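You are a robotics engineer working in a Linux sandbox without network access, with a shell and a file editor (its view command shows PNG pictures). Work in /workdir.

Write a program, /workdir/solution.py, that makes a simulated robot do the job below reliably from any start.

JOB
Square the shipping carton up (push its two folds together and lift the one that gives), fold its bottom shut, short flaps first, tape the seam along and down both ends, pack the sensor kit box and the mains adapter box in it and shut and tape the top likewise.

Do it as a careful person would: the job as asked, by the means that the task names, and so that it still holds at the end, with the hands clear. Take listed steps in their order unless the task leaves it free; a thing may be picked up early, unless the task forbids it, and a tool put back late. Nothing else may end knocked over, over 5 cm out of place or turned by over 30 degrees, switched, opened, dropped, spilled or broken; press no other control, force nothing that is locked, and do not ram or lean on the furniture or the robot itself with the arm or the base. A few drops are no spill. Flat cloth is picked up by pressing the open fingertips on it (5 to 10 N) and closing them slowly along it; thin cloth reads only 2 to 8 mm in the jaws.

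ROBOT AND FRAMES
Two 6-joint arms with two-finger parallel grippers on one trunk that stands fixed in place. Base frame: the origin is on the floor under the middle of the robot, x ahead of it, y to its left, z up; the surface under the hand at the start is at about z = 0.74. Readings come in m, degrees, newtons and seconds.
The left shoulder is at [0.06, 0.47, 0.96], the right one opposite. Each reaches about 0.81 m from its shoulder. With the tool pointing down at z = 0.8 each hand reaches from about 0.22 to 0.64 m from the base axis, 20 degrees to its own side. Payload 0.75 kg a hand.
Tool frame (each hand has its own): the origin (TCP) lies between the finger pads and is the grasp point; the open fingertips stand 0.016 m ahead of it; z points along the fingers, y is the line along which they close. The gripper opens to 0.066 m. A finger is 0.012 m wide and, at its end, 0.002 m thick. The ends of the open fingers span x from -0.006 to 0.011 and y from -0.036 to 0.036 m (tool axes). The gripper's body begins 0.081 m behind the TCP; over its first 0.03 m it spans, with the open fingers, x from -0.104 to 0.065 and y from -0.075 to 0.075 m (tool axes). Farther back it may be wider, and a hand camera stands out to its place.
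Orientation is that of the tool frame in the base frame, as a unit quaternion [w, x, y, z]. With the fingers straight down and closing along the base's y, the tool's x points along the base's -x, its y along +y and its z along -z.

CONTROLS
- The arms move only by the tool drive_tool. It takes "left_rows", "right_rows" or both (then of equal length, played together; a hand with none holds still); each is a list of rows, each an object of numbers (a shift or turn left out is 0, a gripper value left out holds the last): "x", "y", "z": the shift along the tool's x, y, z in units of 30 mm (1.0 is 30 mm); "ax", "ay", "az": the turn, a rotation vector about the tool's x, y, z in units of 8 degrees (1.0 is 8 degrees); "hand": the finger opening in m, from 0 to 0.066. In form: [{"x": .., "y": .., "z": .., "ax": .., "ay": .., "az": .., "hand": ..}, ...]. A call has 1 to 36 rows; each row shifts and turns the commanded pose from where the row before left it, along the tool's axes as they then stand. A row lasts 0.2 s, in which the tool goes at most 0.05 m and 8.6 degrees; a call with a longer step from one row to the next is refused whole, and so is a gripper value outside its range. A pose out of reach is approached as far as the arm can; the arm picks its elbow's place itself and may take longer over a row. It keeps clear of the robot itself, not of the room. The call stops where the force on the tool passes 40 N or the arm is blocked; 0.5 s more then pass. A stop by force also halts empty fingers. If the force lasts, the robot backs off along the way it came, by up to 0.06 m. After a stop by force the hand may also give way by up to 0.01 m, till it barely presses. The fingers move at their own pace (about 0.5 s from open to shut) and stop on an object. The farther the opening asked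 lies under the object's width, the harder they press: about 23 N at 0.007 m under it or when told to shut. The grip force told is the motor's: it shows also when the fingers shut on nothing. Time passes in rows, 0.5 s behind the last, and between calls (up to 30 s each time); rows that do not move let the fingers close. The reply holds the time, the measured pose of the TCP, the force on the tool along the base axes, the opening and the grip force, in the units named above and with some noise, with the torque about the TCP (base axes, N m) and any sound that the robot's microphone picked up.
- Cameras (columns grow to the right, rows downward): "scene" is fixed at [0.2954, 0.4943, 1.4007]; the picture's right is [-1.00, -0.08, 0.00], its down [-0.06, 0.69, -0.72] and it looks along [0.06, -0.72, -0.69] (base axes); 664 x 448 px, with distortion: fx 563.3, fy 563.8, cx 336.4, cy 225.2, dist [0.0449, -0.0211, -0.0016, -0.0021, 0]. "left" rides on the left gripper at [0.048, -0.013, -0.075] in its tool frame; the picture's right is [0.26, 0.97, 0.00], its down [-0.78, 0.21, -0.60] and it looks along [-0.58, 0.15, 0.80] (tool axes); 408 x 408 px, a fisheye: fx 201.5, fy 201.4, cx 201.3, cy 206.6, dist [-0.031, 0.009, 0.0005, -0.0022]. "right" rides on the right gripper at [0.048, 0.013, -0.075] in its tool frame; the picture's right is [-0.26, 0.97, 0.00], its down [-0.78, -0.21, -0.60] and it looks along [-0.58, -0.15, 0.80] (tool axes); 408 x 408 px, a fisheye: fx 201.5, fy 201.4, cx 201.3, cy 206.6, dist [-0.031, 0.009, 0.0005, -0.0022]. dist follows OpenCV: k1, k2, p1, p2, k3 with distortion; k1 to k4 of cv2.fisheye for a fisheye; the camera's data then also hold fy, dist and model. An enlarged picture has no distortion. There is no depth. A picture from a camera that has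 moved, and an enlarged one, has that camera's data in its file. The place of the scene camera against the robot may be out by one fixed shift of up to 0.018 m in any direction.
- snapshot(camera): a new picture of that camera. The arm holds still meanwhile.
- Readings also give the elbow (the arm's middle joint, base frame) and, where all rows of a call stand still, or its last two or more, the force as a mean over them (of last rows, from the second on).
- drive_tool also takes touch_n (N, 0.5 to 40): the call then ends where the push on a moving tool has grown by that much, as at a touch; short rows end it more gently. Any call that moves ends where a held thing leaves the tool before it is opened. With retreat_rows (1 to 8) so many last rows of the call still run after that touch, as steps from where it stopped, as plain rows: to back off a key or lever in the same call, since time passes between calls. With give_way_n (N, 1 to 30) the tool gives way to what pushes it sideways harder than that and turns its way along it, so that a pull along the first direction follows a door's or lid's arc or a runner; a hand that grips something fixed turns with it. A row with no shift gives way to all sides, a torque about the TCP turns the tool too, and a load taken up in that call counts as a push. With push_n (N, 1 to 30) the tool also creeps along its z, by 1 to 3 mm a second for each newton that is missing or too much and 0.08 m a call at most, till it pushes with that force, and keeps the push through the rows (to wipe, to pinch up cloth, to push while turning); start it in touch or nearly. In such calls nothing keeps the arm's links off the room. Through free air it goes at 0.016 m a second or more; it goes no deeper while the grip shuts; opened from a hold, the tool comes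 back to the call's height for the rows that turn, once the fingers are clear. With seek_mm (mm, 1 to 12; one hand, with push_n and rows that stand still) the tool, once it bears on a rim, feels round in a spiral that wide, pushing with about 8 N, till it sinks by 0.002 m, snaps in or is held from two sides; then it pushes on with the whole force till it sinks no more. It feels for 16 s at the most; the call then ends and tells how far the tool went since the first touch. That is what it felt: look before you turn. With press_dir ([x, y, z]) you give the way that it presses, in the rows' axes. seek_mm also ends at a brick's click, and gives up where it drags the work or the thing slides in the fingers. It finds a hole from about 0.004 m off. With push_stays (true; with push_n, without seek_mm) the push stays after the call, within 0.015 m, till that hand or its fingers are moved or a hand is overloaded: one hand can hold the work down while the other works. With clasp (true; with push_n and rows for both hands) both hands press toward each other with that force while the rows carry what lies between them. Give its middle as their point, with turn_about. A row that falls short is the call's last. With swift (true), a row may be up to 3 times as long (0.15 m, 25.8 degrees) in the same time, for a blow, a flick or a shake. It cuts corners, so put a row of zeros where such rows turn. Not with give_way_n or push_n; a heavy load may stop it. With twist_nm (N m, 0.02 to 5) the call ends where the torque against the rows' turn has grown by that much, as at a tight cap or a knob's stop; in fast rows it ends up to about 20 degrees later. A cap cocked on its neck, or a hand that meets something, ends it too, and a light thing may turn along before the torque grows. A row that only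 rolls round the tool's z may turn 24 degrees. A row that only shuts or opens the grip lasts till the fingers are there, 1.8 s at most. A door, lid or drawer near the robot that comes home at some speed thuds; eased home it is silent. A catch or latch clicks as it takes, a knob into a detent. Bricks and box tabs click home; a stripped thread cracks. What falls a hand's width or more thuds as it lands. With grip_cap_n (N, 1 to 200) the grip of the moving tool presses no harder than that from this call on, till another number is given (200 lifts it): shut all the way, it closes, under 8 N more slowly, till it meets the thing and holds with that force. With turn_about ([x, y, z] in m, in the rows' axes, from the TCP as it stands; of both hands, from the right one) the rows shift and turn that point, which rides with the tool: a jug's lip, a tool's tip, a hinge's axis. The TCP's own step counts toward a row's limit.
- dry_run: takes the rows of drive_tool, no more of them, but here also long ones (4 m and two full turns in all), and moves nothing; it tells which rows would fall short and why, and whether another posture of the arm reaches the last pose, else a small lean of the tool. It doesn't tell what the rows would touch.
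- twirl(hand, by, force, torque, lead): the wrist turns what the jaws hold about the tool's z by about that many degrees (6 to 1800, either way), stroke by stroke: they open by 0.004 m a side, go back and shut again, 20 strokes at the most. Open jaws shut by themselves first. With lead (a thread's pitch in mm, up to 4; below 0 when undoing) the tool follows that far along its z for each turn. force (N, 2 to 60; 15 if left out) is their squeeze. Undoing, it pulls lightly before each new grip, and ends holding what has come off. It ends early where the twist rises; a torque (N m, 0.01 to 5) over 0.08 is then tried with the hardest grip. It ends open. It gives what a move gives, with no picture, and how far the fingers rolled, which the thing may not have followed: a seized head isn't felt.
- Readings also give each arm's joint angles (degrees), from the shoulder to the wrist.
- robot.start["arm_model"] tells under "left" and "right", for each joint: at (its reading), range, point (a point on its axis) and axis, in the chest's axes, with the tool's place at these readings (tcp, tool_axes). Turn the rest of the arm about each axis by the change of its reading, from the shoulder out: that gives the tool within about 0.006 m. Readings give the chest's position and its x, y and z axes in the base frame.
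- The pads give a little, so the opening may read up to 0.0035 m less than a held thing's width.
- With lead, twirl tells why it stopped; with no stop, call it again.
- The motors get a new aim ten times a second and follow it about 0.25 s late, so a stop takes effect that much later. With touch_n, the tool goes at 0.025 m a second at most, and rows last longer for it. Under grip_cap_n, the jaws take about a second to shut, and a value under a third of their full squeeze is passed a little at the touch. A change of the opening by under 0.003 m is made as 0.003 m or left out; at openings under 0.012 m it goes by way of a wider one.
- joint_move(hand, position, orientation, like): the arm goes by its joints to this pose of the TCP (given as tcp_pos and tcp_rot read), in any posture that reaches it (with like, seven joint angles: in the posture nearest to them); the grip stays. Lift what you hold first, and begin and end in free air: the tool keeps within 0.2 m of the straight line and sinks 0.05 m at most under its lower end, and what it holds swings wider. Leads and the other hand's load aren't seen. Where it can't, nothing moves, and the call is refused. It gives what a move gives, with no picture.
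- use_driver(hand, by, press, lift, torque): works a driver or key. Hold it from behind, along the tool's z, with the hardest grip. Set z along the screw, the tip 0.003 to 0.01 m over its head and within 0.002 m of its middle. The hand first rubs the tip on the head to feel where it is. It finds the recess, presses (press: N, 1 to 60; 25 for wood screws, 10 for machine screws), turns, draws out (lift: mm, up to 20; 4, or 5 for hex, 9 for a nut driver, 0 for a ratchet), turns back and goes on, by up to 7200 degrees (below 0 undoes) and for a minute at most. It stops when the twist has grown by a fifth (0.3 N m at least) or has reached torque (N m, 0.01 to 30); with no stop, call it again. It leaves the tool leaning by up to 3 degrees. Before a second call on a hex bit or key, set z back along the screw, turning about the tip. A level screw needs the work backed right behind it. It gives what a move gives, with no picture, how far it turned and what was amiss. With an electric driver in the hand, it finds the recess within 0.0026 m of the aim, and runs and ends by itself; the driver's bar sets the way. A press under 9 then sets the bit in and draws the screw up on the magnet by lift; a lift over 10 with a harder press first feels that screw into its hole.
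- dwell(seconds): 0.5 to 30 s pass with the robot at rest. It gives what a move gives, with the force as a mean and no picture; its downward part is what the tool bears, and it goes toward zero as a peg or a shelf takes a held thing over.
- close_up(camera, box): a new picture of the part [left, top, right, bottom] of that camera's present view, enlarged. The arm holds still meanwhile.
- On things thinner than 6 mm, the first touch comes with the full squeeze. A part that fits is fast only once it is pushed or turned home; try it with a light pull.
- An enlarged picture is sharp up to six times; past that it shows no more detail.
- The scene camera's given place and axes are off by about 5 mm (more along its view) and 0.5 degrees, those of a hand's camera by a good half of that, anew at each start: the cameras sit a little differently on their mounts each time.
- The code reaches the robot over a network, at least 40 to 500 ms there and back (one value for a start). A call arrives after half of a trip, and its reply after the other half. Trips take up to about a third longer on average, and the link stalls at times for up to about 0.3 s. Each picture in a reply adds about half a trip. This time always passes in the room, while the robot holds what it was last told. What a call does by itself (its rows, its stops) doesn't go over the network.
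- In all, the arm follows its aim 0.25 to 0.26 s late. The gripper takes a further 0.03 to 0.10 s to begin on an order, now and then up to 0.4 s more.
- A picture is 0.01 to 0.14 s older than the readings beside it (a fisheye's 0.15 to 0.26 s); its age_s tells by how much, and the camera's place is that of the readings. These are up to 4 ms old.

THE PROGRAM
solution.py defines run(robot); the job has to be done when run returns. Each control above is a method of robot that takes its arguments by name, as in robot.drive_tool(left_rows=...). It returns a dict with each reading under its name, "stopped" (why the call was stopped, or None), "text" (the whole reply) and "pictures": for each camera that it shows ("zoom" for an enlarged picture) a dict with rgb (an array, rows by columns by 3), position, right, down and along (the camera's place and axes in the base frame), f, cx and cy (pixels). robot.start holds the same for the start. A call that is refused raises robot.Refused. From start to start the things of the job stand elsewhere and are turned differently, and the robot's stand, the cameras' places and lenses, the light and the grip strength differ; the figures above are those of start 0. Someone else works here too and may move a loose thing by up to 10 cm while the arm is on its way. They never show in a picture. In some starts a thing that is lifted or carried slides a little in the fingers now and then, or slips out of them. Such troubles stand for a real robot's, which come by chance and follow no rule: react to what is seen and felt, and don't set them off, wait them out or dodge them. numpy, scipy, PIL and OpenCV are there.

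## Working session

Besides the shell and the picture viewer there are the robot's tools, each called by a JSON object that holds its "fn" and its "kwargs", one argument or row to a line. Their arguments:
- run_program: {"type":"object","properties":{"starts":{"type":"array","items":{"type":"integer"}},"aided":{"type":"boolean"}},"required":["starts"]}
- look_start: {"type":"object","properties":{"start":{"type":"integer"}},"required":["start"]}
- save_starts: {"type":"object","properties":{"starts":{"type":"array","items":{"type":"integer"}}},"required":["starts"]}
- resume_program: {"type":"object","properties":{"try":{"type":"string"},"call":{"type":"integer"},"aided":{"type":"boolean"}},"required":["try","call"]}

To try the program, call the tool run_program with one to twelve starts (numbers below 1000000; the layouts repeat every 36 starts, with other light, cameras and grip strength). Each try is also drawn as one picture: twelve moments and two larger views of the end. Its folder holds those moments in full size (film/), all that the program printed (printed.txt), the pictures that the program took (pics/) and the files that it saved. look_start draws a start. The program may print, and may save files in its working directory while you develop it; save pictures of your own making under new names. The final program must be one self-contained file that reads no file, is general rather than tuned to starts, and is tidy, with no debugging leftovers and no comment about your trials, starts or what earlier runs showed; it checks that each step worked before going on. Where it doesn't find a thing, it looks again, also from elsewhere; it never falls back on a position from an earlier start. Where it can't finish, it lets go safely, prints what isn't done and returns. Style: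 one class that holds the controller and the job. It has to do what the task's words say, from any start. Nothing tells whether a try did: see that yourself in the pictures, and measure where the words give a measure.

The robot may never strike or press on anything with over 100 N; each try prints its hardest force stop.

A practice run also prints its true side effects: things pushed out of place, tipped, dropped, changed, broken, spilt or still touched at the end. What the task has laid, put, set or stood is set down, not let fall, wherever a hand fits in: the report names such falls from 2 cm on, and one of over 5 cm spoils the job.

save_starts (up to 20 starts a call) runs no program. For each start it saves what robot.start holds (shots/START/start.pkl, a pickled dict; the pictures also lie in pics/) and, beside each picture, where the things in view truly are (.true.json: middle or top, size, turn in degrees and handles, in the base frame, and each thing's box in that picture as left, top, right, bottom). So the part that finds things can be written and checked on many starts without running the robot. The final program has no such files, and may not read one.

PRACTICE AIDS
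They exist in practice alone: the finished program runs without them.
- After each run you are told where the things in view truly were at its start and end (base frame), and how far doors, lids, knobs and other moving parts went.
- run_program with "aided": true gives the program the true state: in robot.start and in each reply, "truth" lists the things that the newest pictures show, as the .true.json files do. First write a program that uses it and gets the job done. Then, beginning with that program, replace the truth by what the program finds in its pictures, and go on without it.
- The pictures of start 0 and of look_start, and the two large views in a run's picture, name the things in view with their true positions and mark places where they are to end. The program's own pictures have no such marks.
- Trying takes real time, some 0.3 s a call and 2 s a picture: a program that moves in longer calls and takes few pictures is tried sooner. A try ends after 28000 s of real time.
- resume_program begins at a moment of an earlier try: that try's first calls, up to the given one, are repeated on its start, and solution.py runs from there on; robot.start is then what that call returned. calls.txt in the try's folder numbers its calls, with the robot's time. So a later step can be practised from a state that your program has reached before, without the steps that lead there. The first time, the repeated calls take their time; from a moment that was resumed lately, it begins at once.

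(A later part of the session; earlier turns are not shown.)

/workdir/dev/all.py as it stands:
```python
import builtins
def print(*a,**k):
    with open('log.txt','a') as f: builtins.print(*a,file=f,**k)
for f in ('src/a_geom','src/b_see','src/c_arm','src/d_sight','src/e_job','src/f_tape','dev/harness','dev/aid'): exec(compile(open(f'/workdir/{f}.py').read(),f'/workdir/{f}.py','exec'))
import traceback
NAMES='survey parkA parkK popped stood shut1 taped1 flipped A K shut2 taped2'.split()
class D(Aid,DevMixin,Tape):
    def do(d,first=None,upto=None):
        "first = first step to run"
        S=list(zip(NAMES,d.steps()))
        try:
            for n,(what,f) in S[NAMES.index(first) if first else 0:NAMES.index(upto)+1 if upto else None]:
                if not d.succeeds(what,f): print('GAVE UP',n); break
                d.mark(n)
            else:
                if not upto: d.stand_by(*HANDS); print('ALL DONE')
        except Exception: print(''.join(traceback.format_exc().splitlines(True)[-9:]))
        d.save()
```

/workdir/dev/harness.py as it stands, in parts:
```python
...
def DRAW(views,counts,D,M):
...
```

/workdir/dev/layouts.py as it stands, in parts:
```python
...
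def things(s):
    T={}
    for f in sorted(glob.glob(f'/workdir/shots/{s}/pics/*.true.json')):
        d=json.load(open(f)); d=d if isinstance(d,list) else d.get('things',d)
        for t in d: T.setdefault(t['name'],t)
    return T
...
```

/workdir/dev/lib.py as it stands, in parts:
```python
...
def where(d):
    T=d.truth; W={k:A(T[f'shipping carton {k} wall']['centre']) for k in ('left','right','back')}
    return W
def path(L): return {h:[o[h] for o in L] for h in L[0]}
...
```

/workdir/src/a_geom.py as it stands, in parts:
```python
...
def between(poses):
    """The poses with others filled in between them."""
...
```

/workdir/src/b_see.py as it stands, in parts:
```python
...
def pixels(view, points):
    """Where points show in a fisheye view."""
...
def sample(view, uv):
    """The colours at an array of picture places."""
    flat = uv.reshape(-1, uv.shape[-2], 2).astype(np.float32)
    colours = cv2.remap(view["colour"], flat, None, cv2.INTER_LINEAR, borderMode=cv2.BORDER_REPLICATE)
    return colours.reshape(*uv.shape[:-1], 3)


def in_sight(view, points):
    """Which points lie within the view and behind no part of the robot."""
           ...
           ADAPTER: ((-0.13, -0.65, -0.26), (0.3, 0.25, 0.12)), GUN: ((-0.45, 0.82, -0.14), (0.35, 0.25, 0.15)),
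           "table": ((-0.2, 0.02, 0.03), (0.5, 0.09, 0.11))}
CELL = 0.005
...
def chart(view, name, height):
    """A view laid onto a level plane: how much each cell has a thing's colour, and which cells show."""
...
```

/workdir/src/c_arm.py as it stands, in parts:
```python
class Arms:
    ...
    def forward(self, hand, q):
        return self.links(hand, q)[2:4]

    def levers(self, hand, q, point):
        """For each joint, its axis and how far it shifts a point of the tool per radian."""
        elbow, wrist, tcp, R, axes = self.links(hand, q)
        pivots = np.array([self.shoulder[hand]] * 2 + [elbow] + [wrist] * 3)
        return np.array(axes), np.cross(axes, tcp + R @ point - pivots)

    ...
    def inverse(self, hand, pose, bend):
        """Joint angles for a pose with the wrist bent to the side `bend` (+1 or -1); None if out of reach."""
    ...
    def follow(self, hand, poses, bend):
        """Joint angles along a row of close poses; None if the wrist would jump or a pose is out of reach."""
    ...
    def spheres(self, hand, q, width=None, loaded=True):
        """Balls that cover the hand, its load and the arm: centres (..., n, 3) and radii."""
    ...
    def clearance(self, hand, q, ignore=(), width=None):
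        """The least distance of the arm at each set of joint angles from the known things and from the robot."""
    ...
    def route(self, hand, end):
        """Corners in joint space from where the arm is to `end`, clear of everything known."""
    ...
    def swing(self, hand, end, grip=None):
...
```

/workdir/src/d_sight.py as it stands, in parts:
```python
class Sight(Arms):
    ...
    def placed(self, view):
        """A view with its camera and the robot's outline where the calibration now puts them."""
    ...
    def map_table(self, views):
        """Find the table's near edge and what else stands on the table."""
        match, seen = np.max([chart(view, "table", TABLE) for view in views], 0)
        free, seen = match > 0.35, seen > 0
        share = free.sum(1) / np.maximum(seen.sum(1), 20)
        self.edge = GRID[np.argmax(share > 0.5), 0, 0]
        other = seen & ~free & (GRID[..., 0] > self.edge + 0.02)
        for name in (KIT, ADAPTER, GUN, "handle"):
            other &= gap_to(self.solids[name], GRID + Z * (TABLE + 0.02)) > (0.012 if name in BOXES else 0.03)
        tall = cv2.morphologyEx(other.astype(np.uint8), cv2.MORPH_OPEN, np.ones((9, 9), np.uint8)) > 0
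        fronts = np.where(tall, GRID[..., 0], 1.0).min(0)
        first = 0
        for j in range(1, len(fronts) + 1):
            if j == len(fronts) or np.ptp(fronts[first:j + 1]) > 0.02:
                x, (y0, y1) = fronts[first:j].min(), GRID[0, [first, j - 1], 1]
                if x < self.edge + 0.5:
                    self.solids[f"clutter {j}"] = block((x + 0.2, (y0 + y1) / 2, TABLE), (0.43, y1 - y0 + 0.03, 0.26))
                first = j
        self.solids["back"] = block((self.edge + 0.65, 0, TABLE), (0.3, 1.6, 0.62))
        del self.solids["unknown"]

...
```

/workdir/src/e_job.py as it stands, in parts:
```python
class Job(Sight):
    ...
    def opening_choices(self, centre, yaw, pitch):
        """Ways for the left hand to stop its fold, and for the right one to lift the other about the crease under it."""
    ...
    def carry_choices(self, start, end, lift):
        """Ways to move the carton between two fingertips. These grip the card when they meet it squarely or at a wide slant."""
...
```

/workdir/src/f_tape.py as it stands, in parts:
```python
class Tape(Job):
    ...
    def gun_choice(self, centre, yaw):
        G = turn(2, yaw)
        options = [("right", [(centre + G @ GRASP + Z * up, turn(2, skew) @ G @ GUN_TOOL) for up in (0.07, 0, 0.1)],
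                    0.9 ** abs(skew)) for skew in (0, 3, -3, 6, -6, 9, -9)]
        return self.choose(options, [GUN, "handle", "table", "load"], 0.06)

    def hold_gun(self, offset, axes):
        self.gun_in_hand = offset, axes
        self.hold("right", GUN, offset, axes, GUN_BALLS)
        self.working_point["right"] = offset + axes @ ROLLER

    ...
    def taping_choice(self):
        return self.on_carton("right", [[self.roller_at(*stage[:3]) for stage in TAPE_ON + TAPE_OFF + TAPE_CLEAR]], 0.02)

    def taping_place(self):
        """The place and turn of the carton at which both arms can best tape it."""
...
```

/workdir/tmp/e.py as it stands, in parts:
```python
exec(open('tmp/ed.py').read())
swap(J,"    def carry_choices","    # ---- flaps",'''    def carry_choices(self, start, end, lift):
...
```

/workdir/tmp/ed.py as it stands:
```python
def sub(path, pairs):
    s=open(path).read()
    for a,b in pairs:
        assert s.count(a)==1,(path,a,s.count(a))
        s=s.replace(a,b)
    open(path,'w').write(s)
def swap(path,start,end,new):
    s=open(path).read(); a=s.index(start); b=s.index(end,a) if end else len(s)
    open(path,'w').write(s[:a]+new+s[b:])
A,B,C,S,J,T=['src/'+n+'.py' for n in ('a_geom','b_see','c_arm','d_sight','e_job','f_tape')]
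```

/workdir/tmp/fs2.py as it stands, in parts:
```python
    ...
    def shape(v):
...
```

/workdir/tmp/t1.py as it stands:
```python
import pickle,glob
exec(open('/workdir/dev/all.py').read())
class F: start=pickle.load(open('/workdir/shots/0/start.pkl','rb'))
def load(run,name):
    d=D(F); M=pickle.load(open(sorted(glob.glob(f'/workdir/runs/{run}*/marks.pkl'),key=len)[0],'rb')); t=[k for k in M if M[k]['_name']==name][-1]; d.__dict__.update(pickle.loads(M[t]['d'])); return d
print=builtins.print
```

View /workdir/tmp/m.png

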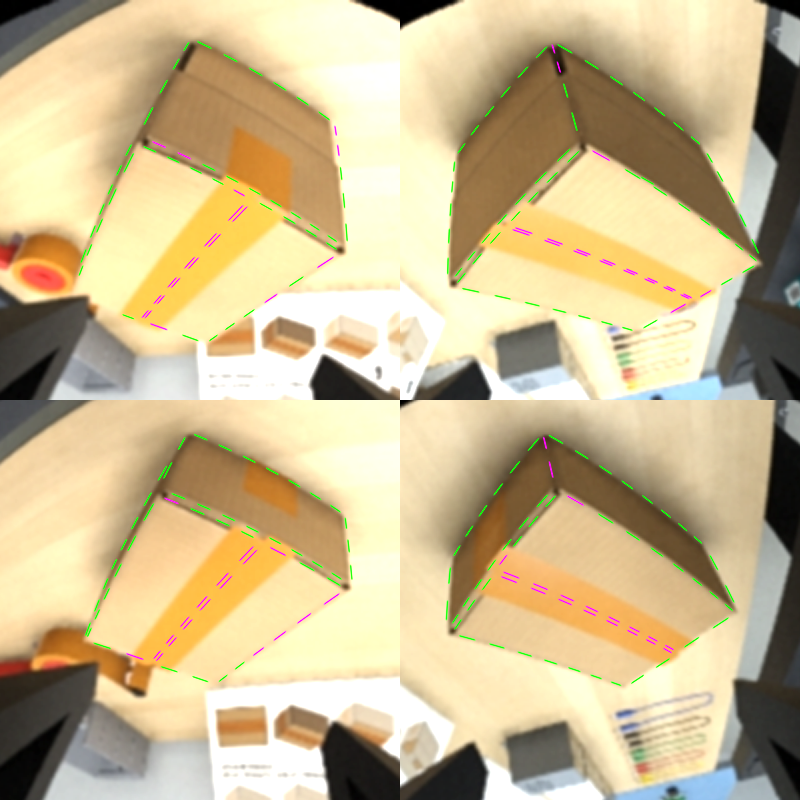

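```bash
cd /workdir && cat > tmp/g1.py <<'E'
exec(open('/workdir/tmp/t1.py').read())
del DRAW
for run in ('094_start30','094_start12','094_start1'):
  M=pickle.load(open(f'/workdir/runs/{run}/marks.pkl','rb'))
  for t in [k for k in M if M[k]['_name']=='carried'][:2]:
    d=D(F); d.__dict__.update(pickle.loads(M[t]['d'])); d.state=dict(F.start,right_grip_width=0.0217)
    h,way,bend,sc=d.gun_choice(*d.things[GUN]); q=d.inverse(h,way[2],bend)
    both=[d.follow(h,between(way),b) is not None for b in (1,-1)]
    d.target['right']=q; d.hold_gun(-GUN_TOOL.T @ GRASP, GUN_TOOL.T); del d.solids[GUN], d.solids['handle']
    h,way2,bend2,sc=d.taping_choice(); q2=d.inverse(h,way2[0],bend2); q3=d.inverse(h,way2[-1],bend2)
    print(run,d.stance,d.things[GUN][0].round(2),round(d.things[GUN][1]),both,q.round(),q2.round(),q3.round())
    for a,b in ((q,q2),(q3,q)):
        d.target['right']=a; c=d.route('right',b); P=np.vstack([np.linspace(u,v,6) for u,v in zip(c,c[1:])]); p,R=d.forward('right',P)
        print('  ',len(c),'z',p[:,2].round(2),'nose z',(p+R@d.working_point['right'])[:,2].round(2))
E
python -W ignore tmp/g1.py; sed -n '86,93p' runs/094_start12/calls.txt | cut -c1-220;  sed -n '412,418p' runs/094_start1/calls.txt | cut -c1-220; grep -B3 -A4 "59\|\[91\]" runs/094_start12/printed.txt | head -30 | cut -c1-200
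```

```text
094_start30 inverted [ 0.39 -0.56  0.77] 32 [True, True] [ -28.    7.  133. -115.  -37. -113.] [ -1.  11.  98.  59.  51. -62.] [ 26.  -8.  93.  14.  46. -19.]
   4 z [0.87 0.91 0.96 1.01 1.07 1.13 1.13 1.19 1.22 1.23 1.23 1.26 1.26 1.2  1.15 1.11 1.06 1.02] nose z [0.87 0.94 1.02 1.11 1.19 1.28 1.28 1.35 1.34 1.27 1.18 1.12 1.12 1.04 0.97 0.91 0.87 0.85]
   4 z [1.17 1.2  1.24 1.25 1.21 1.13 1.13 1.1  1.06 1.03 1.   0.97 0.97 0.95 0.93 0.91 0.89 0.87] nose z [0.98 1.02 1.15 1.27 1.3  1.21 1.21 1.17 1.13 1.09 1.05 1.01 1.01 0.98 0.96 0.93 0.9  0.87]
094_start30 upright [ 0.39 -0.56  0.77] 31 [True, True] [ -27.    7.  133. -115.  -36. -112.] [ -2.  14. 110.  71.  43. -78.] [ 27. -10. 108.  13.  31. -17.]
   5 z [0.87 0.9  0.93 0.97 1.   1.03 1.03 1.07 1.09 1.1  1.11 1.12 1.12 1.12 1.14 1.17 1.22 1.28 1.28 1.21 1.14 1.08 1.01 0.95] nose z [0.87 0.92 0.97 1.01 1.04 1.06 1.06 1.08 1.07 1.03 0.99 0.96 0.96 0.94 0.95 1.   1.07 1.17 1.17 1.09 1.   0.92 0.85 0.78]
   3 z [1.09 1.12 1.15 1.17 1.16 1.12 1.12 1.06 1.01 0.95 0.91 0.87] nose z [0.9  0.95 1.1  1.24 1.28 1.18 1.18 1.11 1.04 0.98 0.92 0.87]
094_start12 inverted [ 0.34 -0.51  0.77] 3 [True, False] [-15.  -6. 150.  92.  15.  68.] [ -1.  11.  99.  59.  51. -62.] [ 26.  -9.  93.  14.  46. -18.]
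   3 z [0.87 0.94 1.01 1.08 1.14 1.2  1.2  1.17 1.13 1.1  1.06 1.02] nose z [0.87 0.97 1.03 1.05 1.04 1.04 1.04 1.   0.96 0.93 0.89 0.85]
   3 z [1.17 1.18 1.19 1.21 1.23 1.24 1.24 1.17 1.09 1.01 0.93 0.87] nose z [0.98 1.   1.04 1.09 1.14 1.2  1.2  1.17 1.13 1.06 0.97 0.87]
094_start12 inverted [ 0.47 -0.37  0.77] -77 [True, True] [ 25.  31.  93. -37.  76. -53.] [  2.  20.  86.  56.  54. -58.] [ 25.  -1.  85.  19.  48. -24.]
   4 z [0.87 0.9  0.95 1.01 1.1  1.21 1.21 1.2  1.2  1.2  1.2  1.2  1.2  1.16 1.13 1.09 1.06 1.02] nose z [0.87 0.84 0.83 0.86 0.92 1.02 1.02 1.02 1.02 1.02 1.02 1.02 1.02 0.99 0.96 0.92 0.89 0.85]
   3 z [1.17 1.18 1.2  1.22 1.24 1.26 1.26 1.15 1.06 0.97 0.91 0.87] nose z [0.98 0.99 1.01 1.04 1.06 1.09 1.09 0.96 0.88 0.85 0.85 0.87]
094_start1 inverted [ 0.41 -0.5   0.77] 23 [True, True] [ -14.    5.  136. -105.  -23. -104.] [ -2.  10. 101.  59.  49. -62.] [ 26.  -9.  94.  12.  45. -15.]
   4 z [0.87 0.94 1.01 1.07 1.13 1.18 1.18 1.23 1.27 1.26 1.22 1.15 1.15 1.09 1.04 1.02 1.01 1.02] nose z [0.87 0.97 1.05 1.1  1.12 1.12 1.12 1.27 1.39 1.42 1.32 1.14 1.14 1.01 0.9  0.84 0.82 0.85]
   4 z [1.17 1.21 1.25 1.3  1.35 1.38 1.38 1.3  1.22 1.13 1.06 0.99 0.99 0.96 0.93 0.91 0.89 0.87] nose z [0.98 1.01 1.07 1.15 1.23 1.3  1.3  1.25 1.21 1.15 1.09 1.04 1.04 1.   0.97 0.93 0.9  0.87]
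094_start1 upright [ 0.41 -0.5   0.77] 22 [True, True] [ -13.    5.  136. -104.  -22. -104.] [ -1.  15. 108.  71.  43. -78.] [ 27.  -9. 107.  14.  31. -18.]
   5 z [0.87 0.89 0.92 0.95 0.99 1.02 1.02 1.06 1.08 1.08 1.06 1.03 1.03 1.01 1.   0.99 0.99 1.   1.   0.99 0.98 0.97 0.96 0.95] nose z [0.87 0.92 0.97 1.03 1.08 1.12 1.12 1.2  1.23 1.2  1.09 0.96 0.96 0.9  0.85 0.81 0.8  0.81 0.81 0.8  0.79 0.79 0.78 0.78]
   4 z [1.09 1.1  1.11 1.11 1.12 1.12 1.12 1.1  1.08 1.05 1.   0.94 0.94 0.93 0.91 0.9  0.88 0.87] nose z [0.9  0.91 0.91 0.92 0.93 0.93 0.93 0.92 0.95 1.   1.   0.95 0.95 0.94 0.92 0.91 0.89 0.87]
86 160.9 s drive_tool
87 162.0 s drive_tool
88 165.7 s drive_tool
89 166.9 s drive_tool
90 168.0 s drive_tool
91 170.2 s drive_tool
92 171.5 s drive_tool
93 172.8 s drive_tool
412 718.5 s drive_tool
413 718.6 s snapshot
414 721.9 s drive_tool
415 722.0 s snapshot
416 728.7 s drive_tool
417 729.9 s drive_tool
418 731.1 s drive_tool
   recheck flat carton [  0.3935  -0.0368 -91.3265] 0.66
   flat c err [-2. -4.] 0.3 [ 0.3935 -0.0368] -91
== MARK lined call 83 t=154.7 real=149
  !![91] stopped in row 8 (left hand): the force on the tool passed its limit at 59 N (the readings are from after the stop); the commanded pose is now the measured one
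Could not square the carton up: stopped in row 8 (left hand): the force on the tool passed its limit at 59 N.
   at call 91 170.2 ['square_up', 'lift_fold', 'go', 'play']
   recheck flat carton [  0.394   -0.0376 -91.4489] 0.66
   flat c err [-1. -5.] 0.2 [ 0.394  -0.0376] -91
== MARK lined call 100 t=182.5 real=171
--
   station [  0.365  -0.175 127.   ] 3.6
   station [  0.415  -0.155 132.   ] 7.0
   station [  0.415  -0.135 132.   ] 8
== MARK carried call 322 t=590.3 real=584
   recheck tape gun [ 0.5297 -0.504  91.0201] 0.29
   recheck tape gun [ 0.5137 -0.4814 88.4956] 0.25
   tape g err [-0. -1.] -15.4
Could not tape its bottom: the grip on the tape gun missed.
```

```bash
cd /workdir && cat > tmp/g2.py <<'E'
exec(open('/workdir/tmp/t1.py').read())
del DRAW
for run in ('094_start12','094_start1','094_start30','094_start3','094_start0','094_start7'):
  M=pickle.load(open(f'/workdir/runs/{run}/marks.pkl','rb'))
  for t in [k for k in M if M[k]['_name']=='lined'][:2]:
    d=D(F); d.__dict__.update(pickle.loads(M[t]['d']))
    l,r=d.opening_choices(*d.things[PACK],58)
    q=d.inverse('left',l[1][1],l[2]); pts,rad=d.spheres('left',q,0)
    print(run,q.round(),round(l[3],1),((pts[8:15,2]-rad[8:15]-TABLE)*1000).round(),d.offset['left'].round(1))
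d=D(F); M=pickle.load(open(f'/workdir/runs/094_start1/marks.pkl','rb')); print([(k,M[k]['_name']) for k in M])
d=load('094_start1','shut2'); print(d.target, d.flaps, d.place)
end=d.taping_place(); l,r=d.carry_choices(d.place,vec(*end),0); q=d.inverse('left',l[1][0],l[2]); c=d.route('left',q); print(np.round(c))
E
python -W ignore tmp/g2.py; grep -A3 "\[416\]" runs/094_start1/printed.txt | cut -c1-200
```

```text
094_start12 [ 23.  40. 114.  88.  45. -55.] 6.4 [92.  7. 41. 58. 48. 64. 73.] [-0.7 -0.3  0.1  2.5  0.9  2. ]
094_start12 [ 23.  41. 113. -93. -46. -55.] 6.2 [ 7. 92. 41. 38. 48. 64. 73.] [-0.7 -0.3  0.1  2.5  0.9  2. ]
094_start1 [ 22.  40. 115.  89.  45. -56.] 6.4 [92.  7. 41. 58. 48. 64. 73.] [-1.2  0.  -0.4  2.8  0.1  0.7]
094_start30 [ 22.  41. 113.  86.  46. 125.] 6.3 [ 7. 92. 41. 38. 48. 64. 73.] [-0.2 -0.1  0.   0.2  0.9  2.1]
094_start3 [ 23.  40. 116.  91.  45. -57.] 6.4 [92.  7. 41. 58. 48. 64. 73.] [-0.2 -0.4  0.1  0.4 -1.1  2.5]
094_start0 [ 24.  39. 117.  94.  44. -59.] 6.4 [92.  7. 41. 58. 48. 64. 73.] [ 0.4  0.1  0.1 -1.8 -0.3 -1.1]
094_start7 [ 23.  40. 116.  90.  45. -58.] 6.4 [92.  7. 41. 58. 48. 64. 73.] [-0.6 -0.2  0.1  0.3  0.6  3.1]
[(34.7, 'survey'), (67.6, 'parkA'), (101.9, 'parkK'), (129.2, 'lined'), (177.3, 'popped'), (220.0, 'stood'), (245.8, 'short'), (275.5, 'shut1'), (301.5, 'carried'), (384.9, 'laid'), (440.1, 'taped1'), (530.5, 'flipped'), (595.4, 'A'), (634.8, 'K'), (684.3, 'near'), (721.9, 'shut2'), (770.1, 'carried'), (848.9, 'laid'), (909.1, 'carried'), (998.3, 'laid'), (1060.0, 'carried'), (1146.9, 'laid'), (1210.3, 'carried'), (1296.0, 'laid')]
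{'left': array([ 55.3162, -17.6094, 119.503 ,   1.7167,  38.1306,  -2.6139]), 'right': array([ 61.2414, -18.8833, 120.615 , -10.3527,  39.1744,  15.8866])} {'left': np.float64(92.23470246208501), 'right': np.float64(96.6856662914117), 'near': np.float64(47.143753984028336), 'far': np.float64(45.53494754188067)} [ 0.3778  0.0019 86.1259]
[[ 55. -18. 120.   2.  38.  -3.]
 [ 39. -37. 130. -24.  47. -30.]
 [ 22.  47.  79.  52.  90.  20.]]
  !![416] stopped in row 25 (left hand): the force on the tool passed its limit at 40 N (the readings are from after the stop); the commanded pose is now the measured one
Could not tape its top: stopped in row 25 (left hand): the force on the tool passed its limit at 40 N.
   at call 416 728.7 ['tape', 'carry', 'clasp', 'approach', 'swing', 'play']
[424] upr true 369 -4 85 -2 93 89 53 46 | guess 9 5 1 | fit 6 -2 1 1 -0 8 -3 0 [0.69 0.69]
```

```bash
cd /workdir && cat > tmp/g3.py <<'E'
exec(open('/workdir/tmp/t1.py').read())
del DRAW
d=load('094_start1','shut2')
end=d.taping_place(); l,r=d.carry_choices(d.place,vec(*end),0); q=d.inverse('left',l[1][0],l[2])
def play(paths,*a):
    P=np.array(paths['left']); p,R=d.forward('left',P)
    for k in range(0,len(P),2):
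        ax,sh=d.levers('left',P[k],np.zeros(3)); Jm=np.hstack([sh,ax]); W=np.linalg.inv(Jm)
        print(k+1,P[k].round(),p[k].round(3),round(d.clearance('left',P[k],width=0.066)*1000),np.linalg.norm(W[:3],axis=0).round())
    raise SystemExit
d.play=play; d.swing('left',q)
E
python -W ignore tmp/g3.py; grep -h "force on the tool" runs/09*/printed.txt runs/09*/log.txt runs/08*/printed.txt | grep '!!' | cut -c1-110
```

```text
1 [ 53. -21. 121.  -3.  40.  -7.] [0.291 0.178 1.055] 77 [4. 3. 4. 4. 4. 6.]
3 [ 47. -27. 125. -11.  42. -16.] [0.313 0.238 1.065] 77 [5. 4. 4. 4. 4. 7.]
5 [ 41. -34. 128. -20.  45. -25.] [0.327 0.3   1.076] 77 [5. 4. 4. 5. 4. 7.]
7 [ 38. -32. 127. -20.  49. -27.] [0.336 0.323 1.07 ] 77 [5. 4. 4. 4. 4. 7.]
9 [ 36. -24. 122. -12.  54. -22.] [0.345 0.305 1.044] 77 [4. 3. 4. 3. 4. 5.]
11 [ 34. -15. 116.  -4.  58. -17.] [0.352 0.286 1.018] 77 [4. 3. 4. 1. 3. 4.]
13 [ 33.  -6. 111.   4.  63. -12.] [0.357 0.265 0.992] 77 [3. 3. 4. 1. 3. 3.]
15 [ 31.   3. 106.  12.  67.  -7.] [0.363 0.244 0.966] 77 [3. 3. 5. 0. 3. 3.]
17 [ 29.  12. 100.  20.  72.  -1.] [0.368 0.224 0.941] 77 [3. 3. 5. 0. 3. 3.]
19 [28. 21. 95. 28. 76.  4.] [0.373 0.204 0.916] 59 [2. 3. 5. 1. 3. 2.]
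21 [26. 29. 89. 36. 81.  9.] [0.38  0.186 0.892] 38 [2. 3. 5. 1. 3. 3.]
23 [24. 38. 84. 44. 86. 14.] [0.389 0.171 0.869] 26 [2. 3. 6. 1. 3. 3.]
25 [22. 47. 79. 52. 90. 20.] [0.398 0.16  0.845] 14 [2. 4. 6. 1. 3. 3.]
  !![416] stopped in row 25 (left hand): the force on the tool passed its limit at 40 N (the readings are from
  !![91] stopped in row 8 (left hand): the force on the tool passed its limit at 59 N (the readings are from a
  !![370] stopped in row 27 (right hand): the force on the tool passed its limit at 44 N (the readings are fro
  !![55] stopped in row 4 (left hand): the force on the tool passed its limit at 40 N (the readings are from a
  !![66] stopped in row 4 (left hand): the force on the tool passed its limit at 40 N (the readings are from a
  !![77] stopped in row 4 (left hand): the force on the tool passed its limit at 40 N (the readings are from a
  !![88] stopped in row 4 (left hand): the force on the tool passed its limit at 40 N (the readings are from a
  !![99] stopped in row 3 (left hand): the force on the tool passed its limit at 40 N (the readings are from a
```

```bash
cd /workdir && cat > tmp/g3.py <<'E'
exec(open('/workdir/tmp/t1.py').read())
del DRAW
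d=load('094_start1','shut2')
end=d.taping_place(); l,r=d.carry_choices(d.place,vec(*end),0); q=d.inverse('left',l[1][0],l[2]); print(end,l[3],l[1][0][1].round(2))
p,r=d.spheres('left',q,0.066); print(np.c_[p,r][8:].round(3))
print({k:(v[0].round(2),v[1].round(2)) for k,v in d.solids.items() if 'clu' in k and abs(v[0][1]-0.25)<0.3},d.edge)
for k,t in d._truth.items():
    if 'centre' in t and t['centre'][1]>0.1: print(k,t['centre'],t.get('size'),t.get('yaw'))
E
python -W ignore tmp/g3.py; ls runs/094_start1/film | head -20
```

```text
(np.float64(0.39), -0.155, 127) 8.854498502370491 [[-0.64 -0.43 -0.64]
 [ 0.04  0.81 -0.59]
 [ 0.77 -0.4  -0.5 ]]
[[0.481 0.169 0.914 0.021]
 [0.433 0.259 0.869 0.021]
 [0.462 0.219 0.895 0.035]
 [0.43  0.203 0.931 0.02 ]
 [0.513 0.215 0.834 0.028]
 [0.51  0.231 0.87  0.028]
 [0.494 0.248 0.92  0.035]
 [0.525 0.277 0.945 0.038]
 [0.48  0.296 0.98  0.038]
 [0.435 0.315 1.015 0.038]
 [0.39  0.333 1.051 0.038]
 [0.345 0.352 1.086 0.038]
 [0.3   0.37  1.121 0.038]
 [0.24  0.395 1.081 0.05 ]
 [0.18  0.42  1.04  0.05 ]
 [0.12  0.445 1.    0.05 ]
 [0.06  0.47  0.96  0.05 ]]
{'clutter 217': (array([0.78, 0.23, 0.74]), array([0.22, 0.06, 0.13])), 'clutter 225': (array([0.8 , 0.3 , 0.74]), array([0.22, 0.03, 0.13])), 'clutter 231': (array([0.82, 0.34, 0.74]), array([0.22, 0.03, 0.13])), 'clutter 278': (array([0.78, 0.47, 0.74]), array([0.22, 0.13, 0.13]))} 0.1999999999999999
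shipping carton left wall [0.378, 0.103, 0.792] None None
burnt power module [0.34, 0.84, 0.749] [0.058, 0.037, 0.019] -84.0
long thumb nut [0.34, 0.956, 0.797] [0.025, 0.025, 0.034] -90.0
green patch plug [0.422, 0.406, 0.746] [0.012, 0.012, 0.046] -90.0
green patch lead [0.313, 0.43, 0.743] None None
blue patch plug [0.422, 0.246, 0.746] [0.012, 0.012, 0.046] -90.0
blue patch lead [0.313, 0.222, 0.743] None None
black patch plug [0.423, 0.307, 0.746] [0.012, 0.012, 0.046] -89.0
black patch lead [0.313, 0.326, 0.743] None None
00_0s.png
01_838s.png
02_987s.png
03_1111s.png
04_1140s.png
05_1153s.png
06_1258s.png
07_1266s.png
08_1287s.png
09_1296s.png
10_1302s.png
11_1356s.png
```

```bash
cd /workdir && python -W ignore - <<'E'
import sys; sys.path.insert(0,'dev'); import layouts
for k,t in layouts.things(1).items():
    c=t.get('centre') or t.get('top')
    if c and 'carton' not in k and 'plug' not in k: print(k,c,t.get('size'),t.get('yaw'))
E
```

```text
sensor kit box [0.577, 0.056, 0.76] [0.11, 0.054, 0.04] 149.0
mains adapter box [0.334, 0.047, 0.76] [0.082, 0.05, 0.04] 2.0
burnt power module [0.34, 0.84, 0.749] [0.058, 0.037, 0.019] -84.0
red tape gun [0.473, -0.444, 0.769] [0.307, 0.125, 0.058] 22.0
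long thumb nut [0.34, 0.956, 0.797] [0.025, 0.025, 0.034] -90.0
green patch lead [0.313, 0.43, 0.743] None None
```

View /workdir/runs/094_start1/film/01_838s.png

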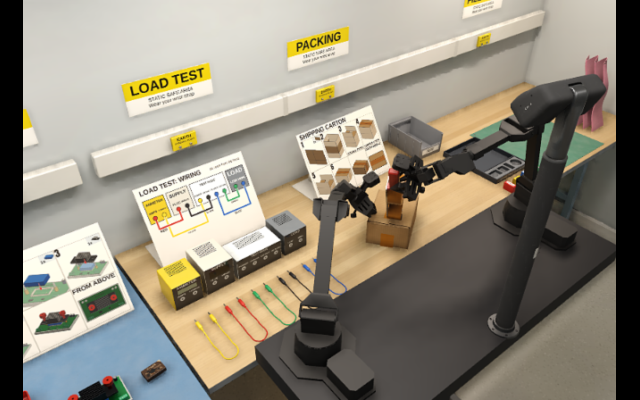

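```bash
cd /workdir && cat > tmp/g4.py <<'E'
exec(open('/workdir/tmp/t1.py').read())
del DRAW
d=load('094_start1','shut2'); V=pickle.load(open('/workdir/runs/094_start1/views.pkl','rb'))
ims=[]
for v in (V[0],V[1],[v for v in V if v['n']==420 or v['n']==421 or v['n']==419 or v['n']==422][0]):
    v=d.placed(v); im=cv2.resize(v['colour'][:,:,::-1].copy(),None,fx=1.5,fy=1.5)
    for k,(c,h,R) in d.solids.items():
        if 'clu' in k and abs(c[1]-0.25)<0.3:
            for z in (0,0.13):
                P=np.linspace(c+(-h[0],-h[1],z),c+(-h[0],h[1],z),8); cv2.polylines(im,[(pixels(v,P)*1.5).astype('i4')],False,(0,0,255) if z else (0,255,0),1)
    for P in ((0.513,0.215,0.834),(0.513,0.215,0.74)): cv2.circle(im,tuple((pixels(v,vec(*P)[None])[0]*1.5).astype(int).tolist()),4,(255,0,255),2)
    ims.append(im)
cv2.imwrite('/workdir/tmp/m.png',np.hstack(ims[:2]))
E
python -W ignore tmp/g4.py
```

```text
(no output)
```

View /workdir/tmp/m.png

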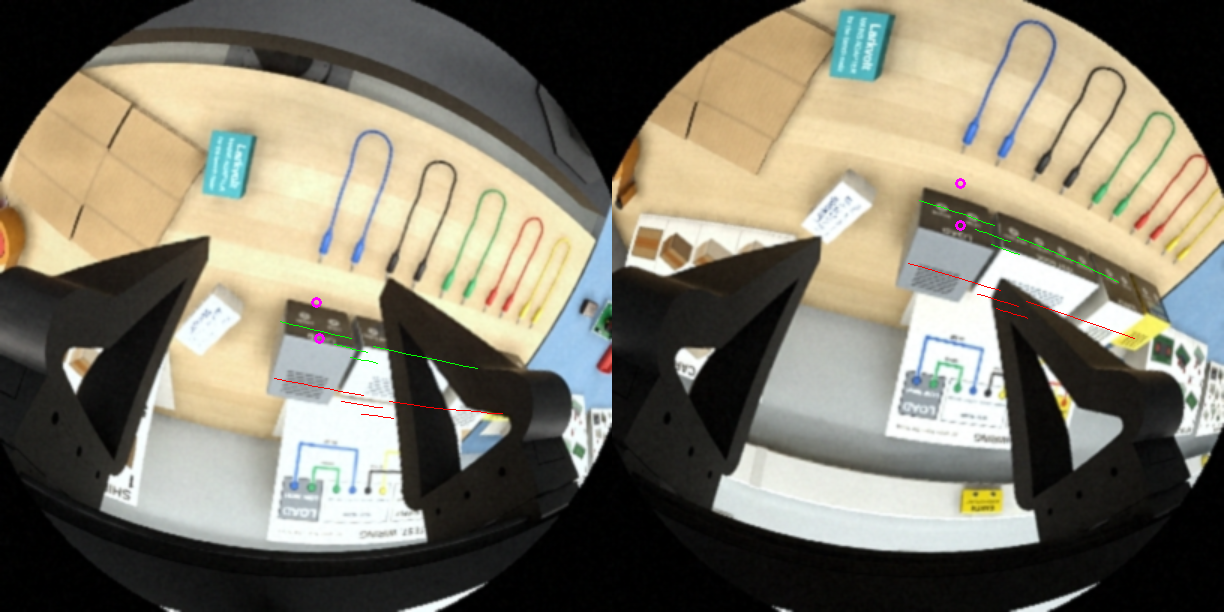

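```bash
cd /workdir && cat > tmp/g5.py <<'E'
exec(open('/workdir/tmp/t1.py').read())
del DRAW
rows=[]
for run in sys.argv[1:]:
    d=load(run,'survey'); V=pickle.load(open(f'/workdir/runs/{run}/views.pkl','rb'))[:9]
    V=[d.placed(dict(v,colour=v['colour'].astype('f4')+12)) for v in V]
    C=[chart(v,'table',TABLE) for v in V]
    P=vec(0.55,0.23,TABLE)[None,None]
    ims=[np.dstack([m*255,m*255,np.where(s,m*255,90)]).astype('u1')[20:130,60:270] for m,s in C]
    for im in ims: cv2.circle(im,(int((0.23+0.8)/CELL)-60,int((0.55-0.05)/CELL)-20),3,(0,255,0))
    rows+=[np.hstack(ims[i:i+3]) for i in (0,3,6)]
cv2.imwrite('/workdir/tmp/m.png',cv2.resize(np.vstack(rows),None,fx=1.7,fy=1.7))
E
python -W ignore tmp/g5.py 094_start1
```

```text
(no output)
```

View /workdir/tmp/m.png

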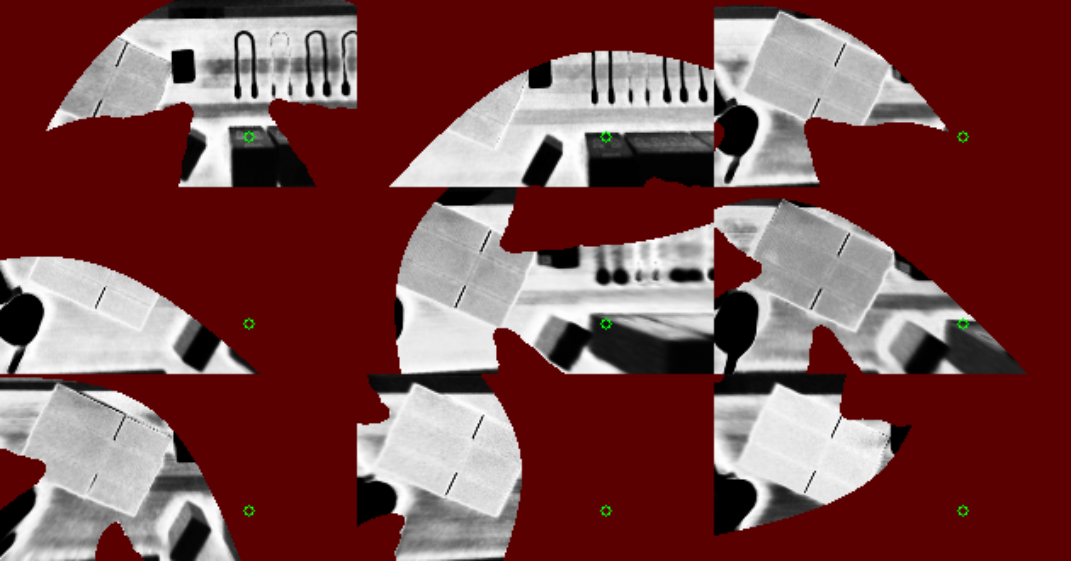

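```bash
cd /workdir && python - <<'E'
exec(open('tmp/ed.py').read())
sub(S,[('''        match, seen = np.max([chart(view, "table", TABLE) for view in views], 0)
        free, seen = match > 0.35, seen > 0
''','''        matches, sights = zip(*(chart(view, "table", TABLE) for view in views))
        free = np.any([cv2.medianBlur(match.astype(np.float32), 5) > 0.38 for match in matches], 0)
        seen = np.any(sights, 0)
''')])
E
cat > tmp/g6.py <<'E'
exec(open('/workdir/tmp/t1.py').read())
del DRAW
ims=[]
for run in sys.argv[1:]:
    d=load(run,'survey'); V=pickle.load(open(f'/workdir/runs/{run}/views.pkl','rb'))[:9]
    V=[d.placed(dict(v,colour=v['colour'].astype('f4')+12)) for v in V]
    d.solids={k:v for k,v in d.solids.items() if 'clu' not in k}; d.solids['unknown']=0; d.map_table(V)
    P=GRID[:130]+Z*TABLE; im=np.zeros((*P.shape[:2],3),'f4'); n=np.zeros(P.shape[:2])
    for v in V[:4]:
        s=in_sight(v,P)&(n==0); im[s]=sample(v,pixels(v,P))[s]-12; n+=s
    im=np.clip(im[:,:,::-1],0,255).astype('u1'); im=cv2.resize(im,None,fx=2,fy=2)
    for k,(c,h,R) in d.solids.items():
        if 'clu' in k:
            f=lambda x,y:(int((y+0.8)/CELL*2),int((x-0.05)/CELL*2)); cv2.rectangle(im,f(c[0]-h[0],c[1]-h[1]),f(c[0]+h[0],c[1]+h[1]),(0,0,255))
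    cv2.putText(im,f'{run} {d.edge:.3f}',(5,15),0,0.5,(0,255,0)); ims.append(im[30:,40:])
cv2.imwrite('/workdir/tmp/m.png',np.vstack([np.hstack(ims[i:i+2]) for i in range(0,len(ims),2)]))
E
python -W ignore tmp/g6.py 094_start1 094_start0 094_start3 094_start7 094_start12 094_start30
```

```text
(no output)
```

View /workdir/tmp/m.png

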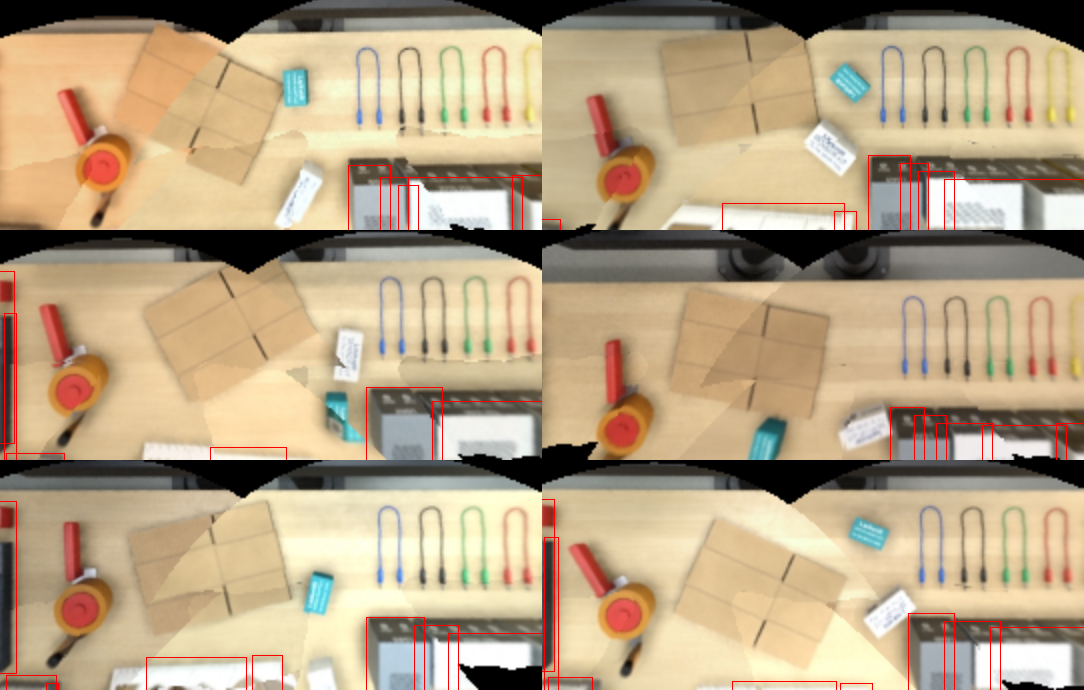

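```bash
cd /workdir && sed -i 's/"table": ((-0.2, 0.02, 0.03), (0.5, 0.09, 0.11))/"table": ((-0.12, 0.02, 0.03), (0.36, 0.09, 0.11))/' src/b_see.py && python -W ignore tmp/g6.py 094_start1 094_start0 094_start3 094_start7 094_start12 094_start30
```

```text
(no output)
```

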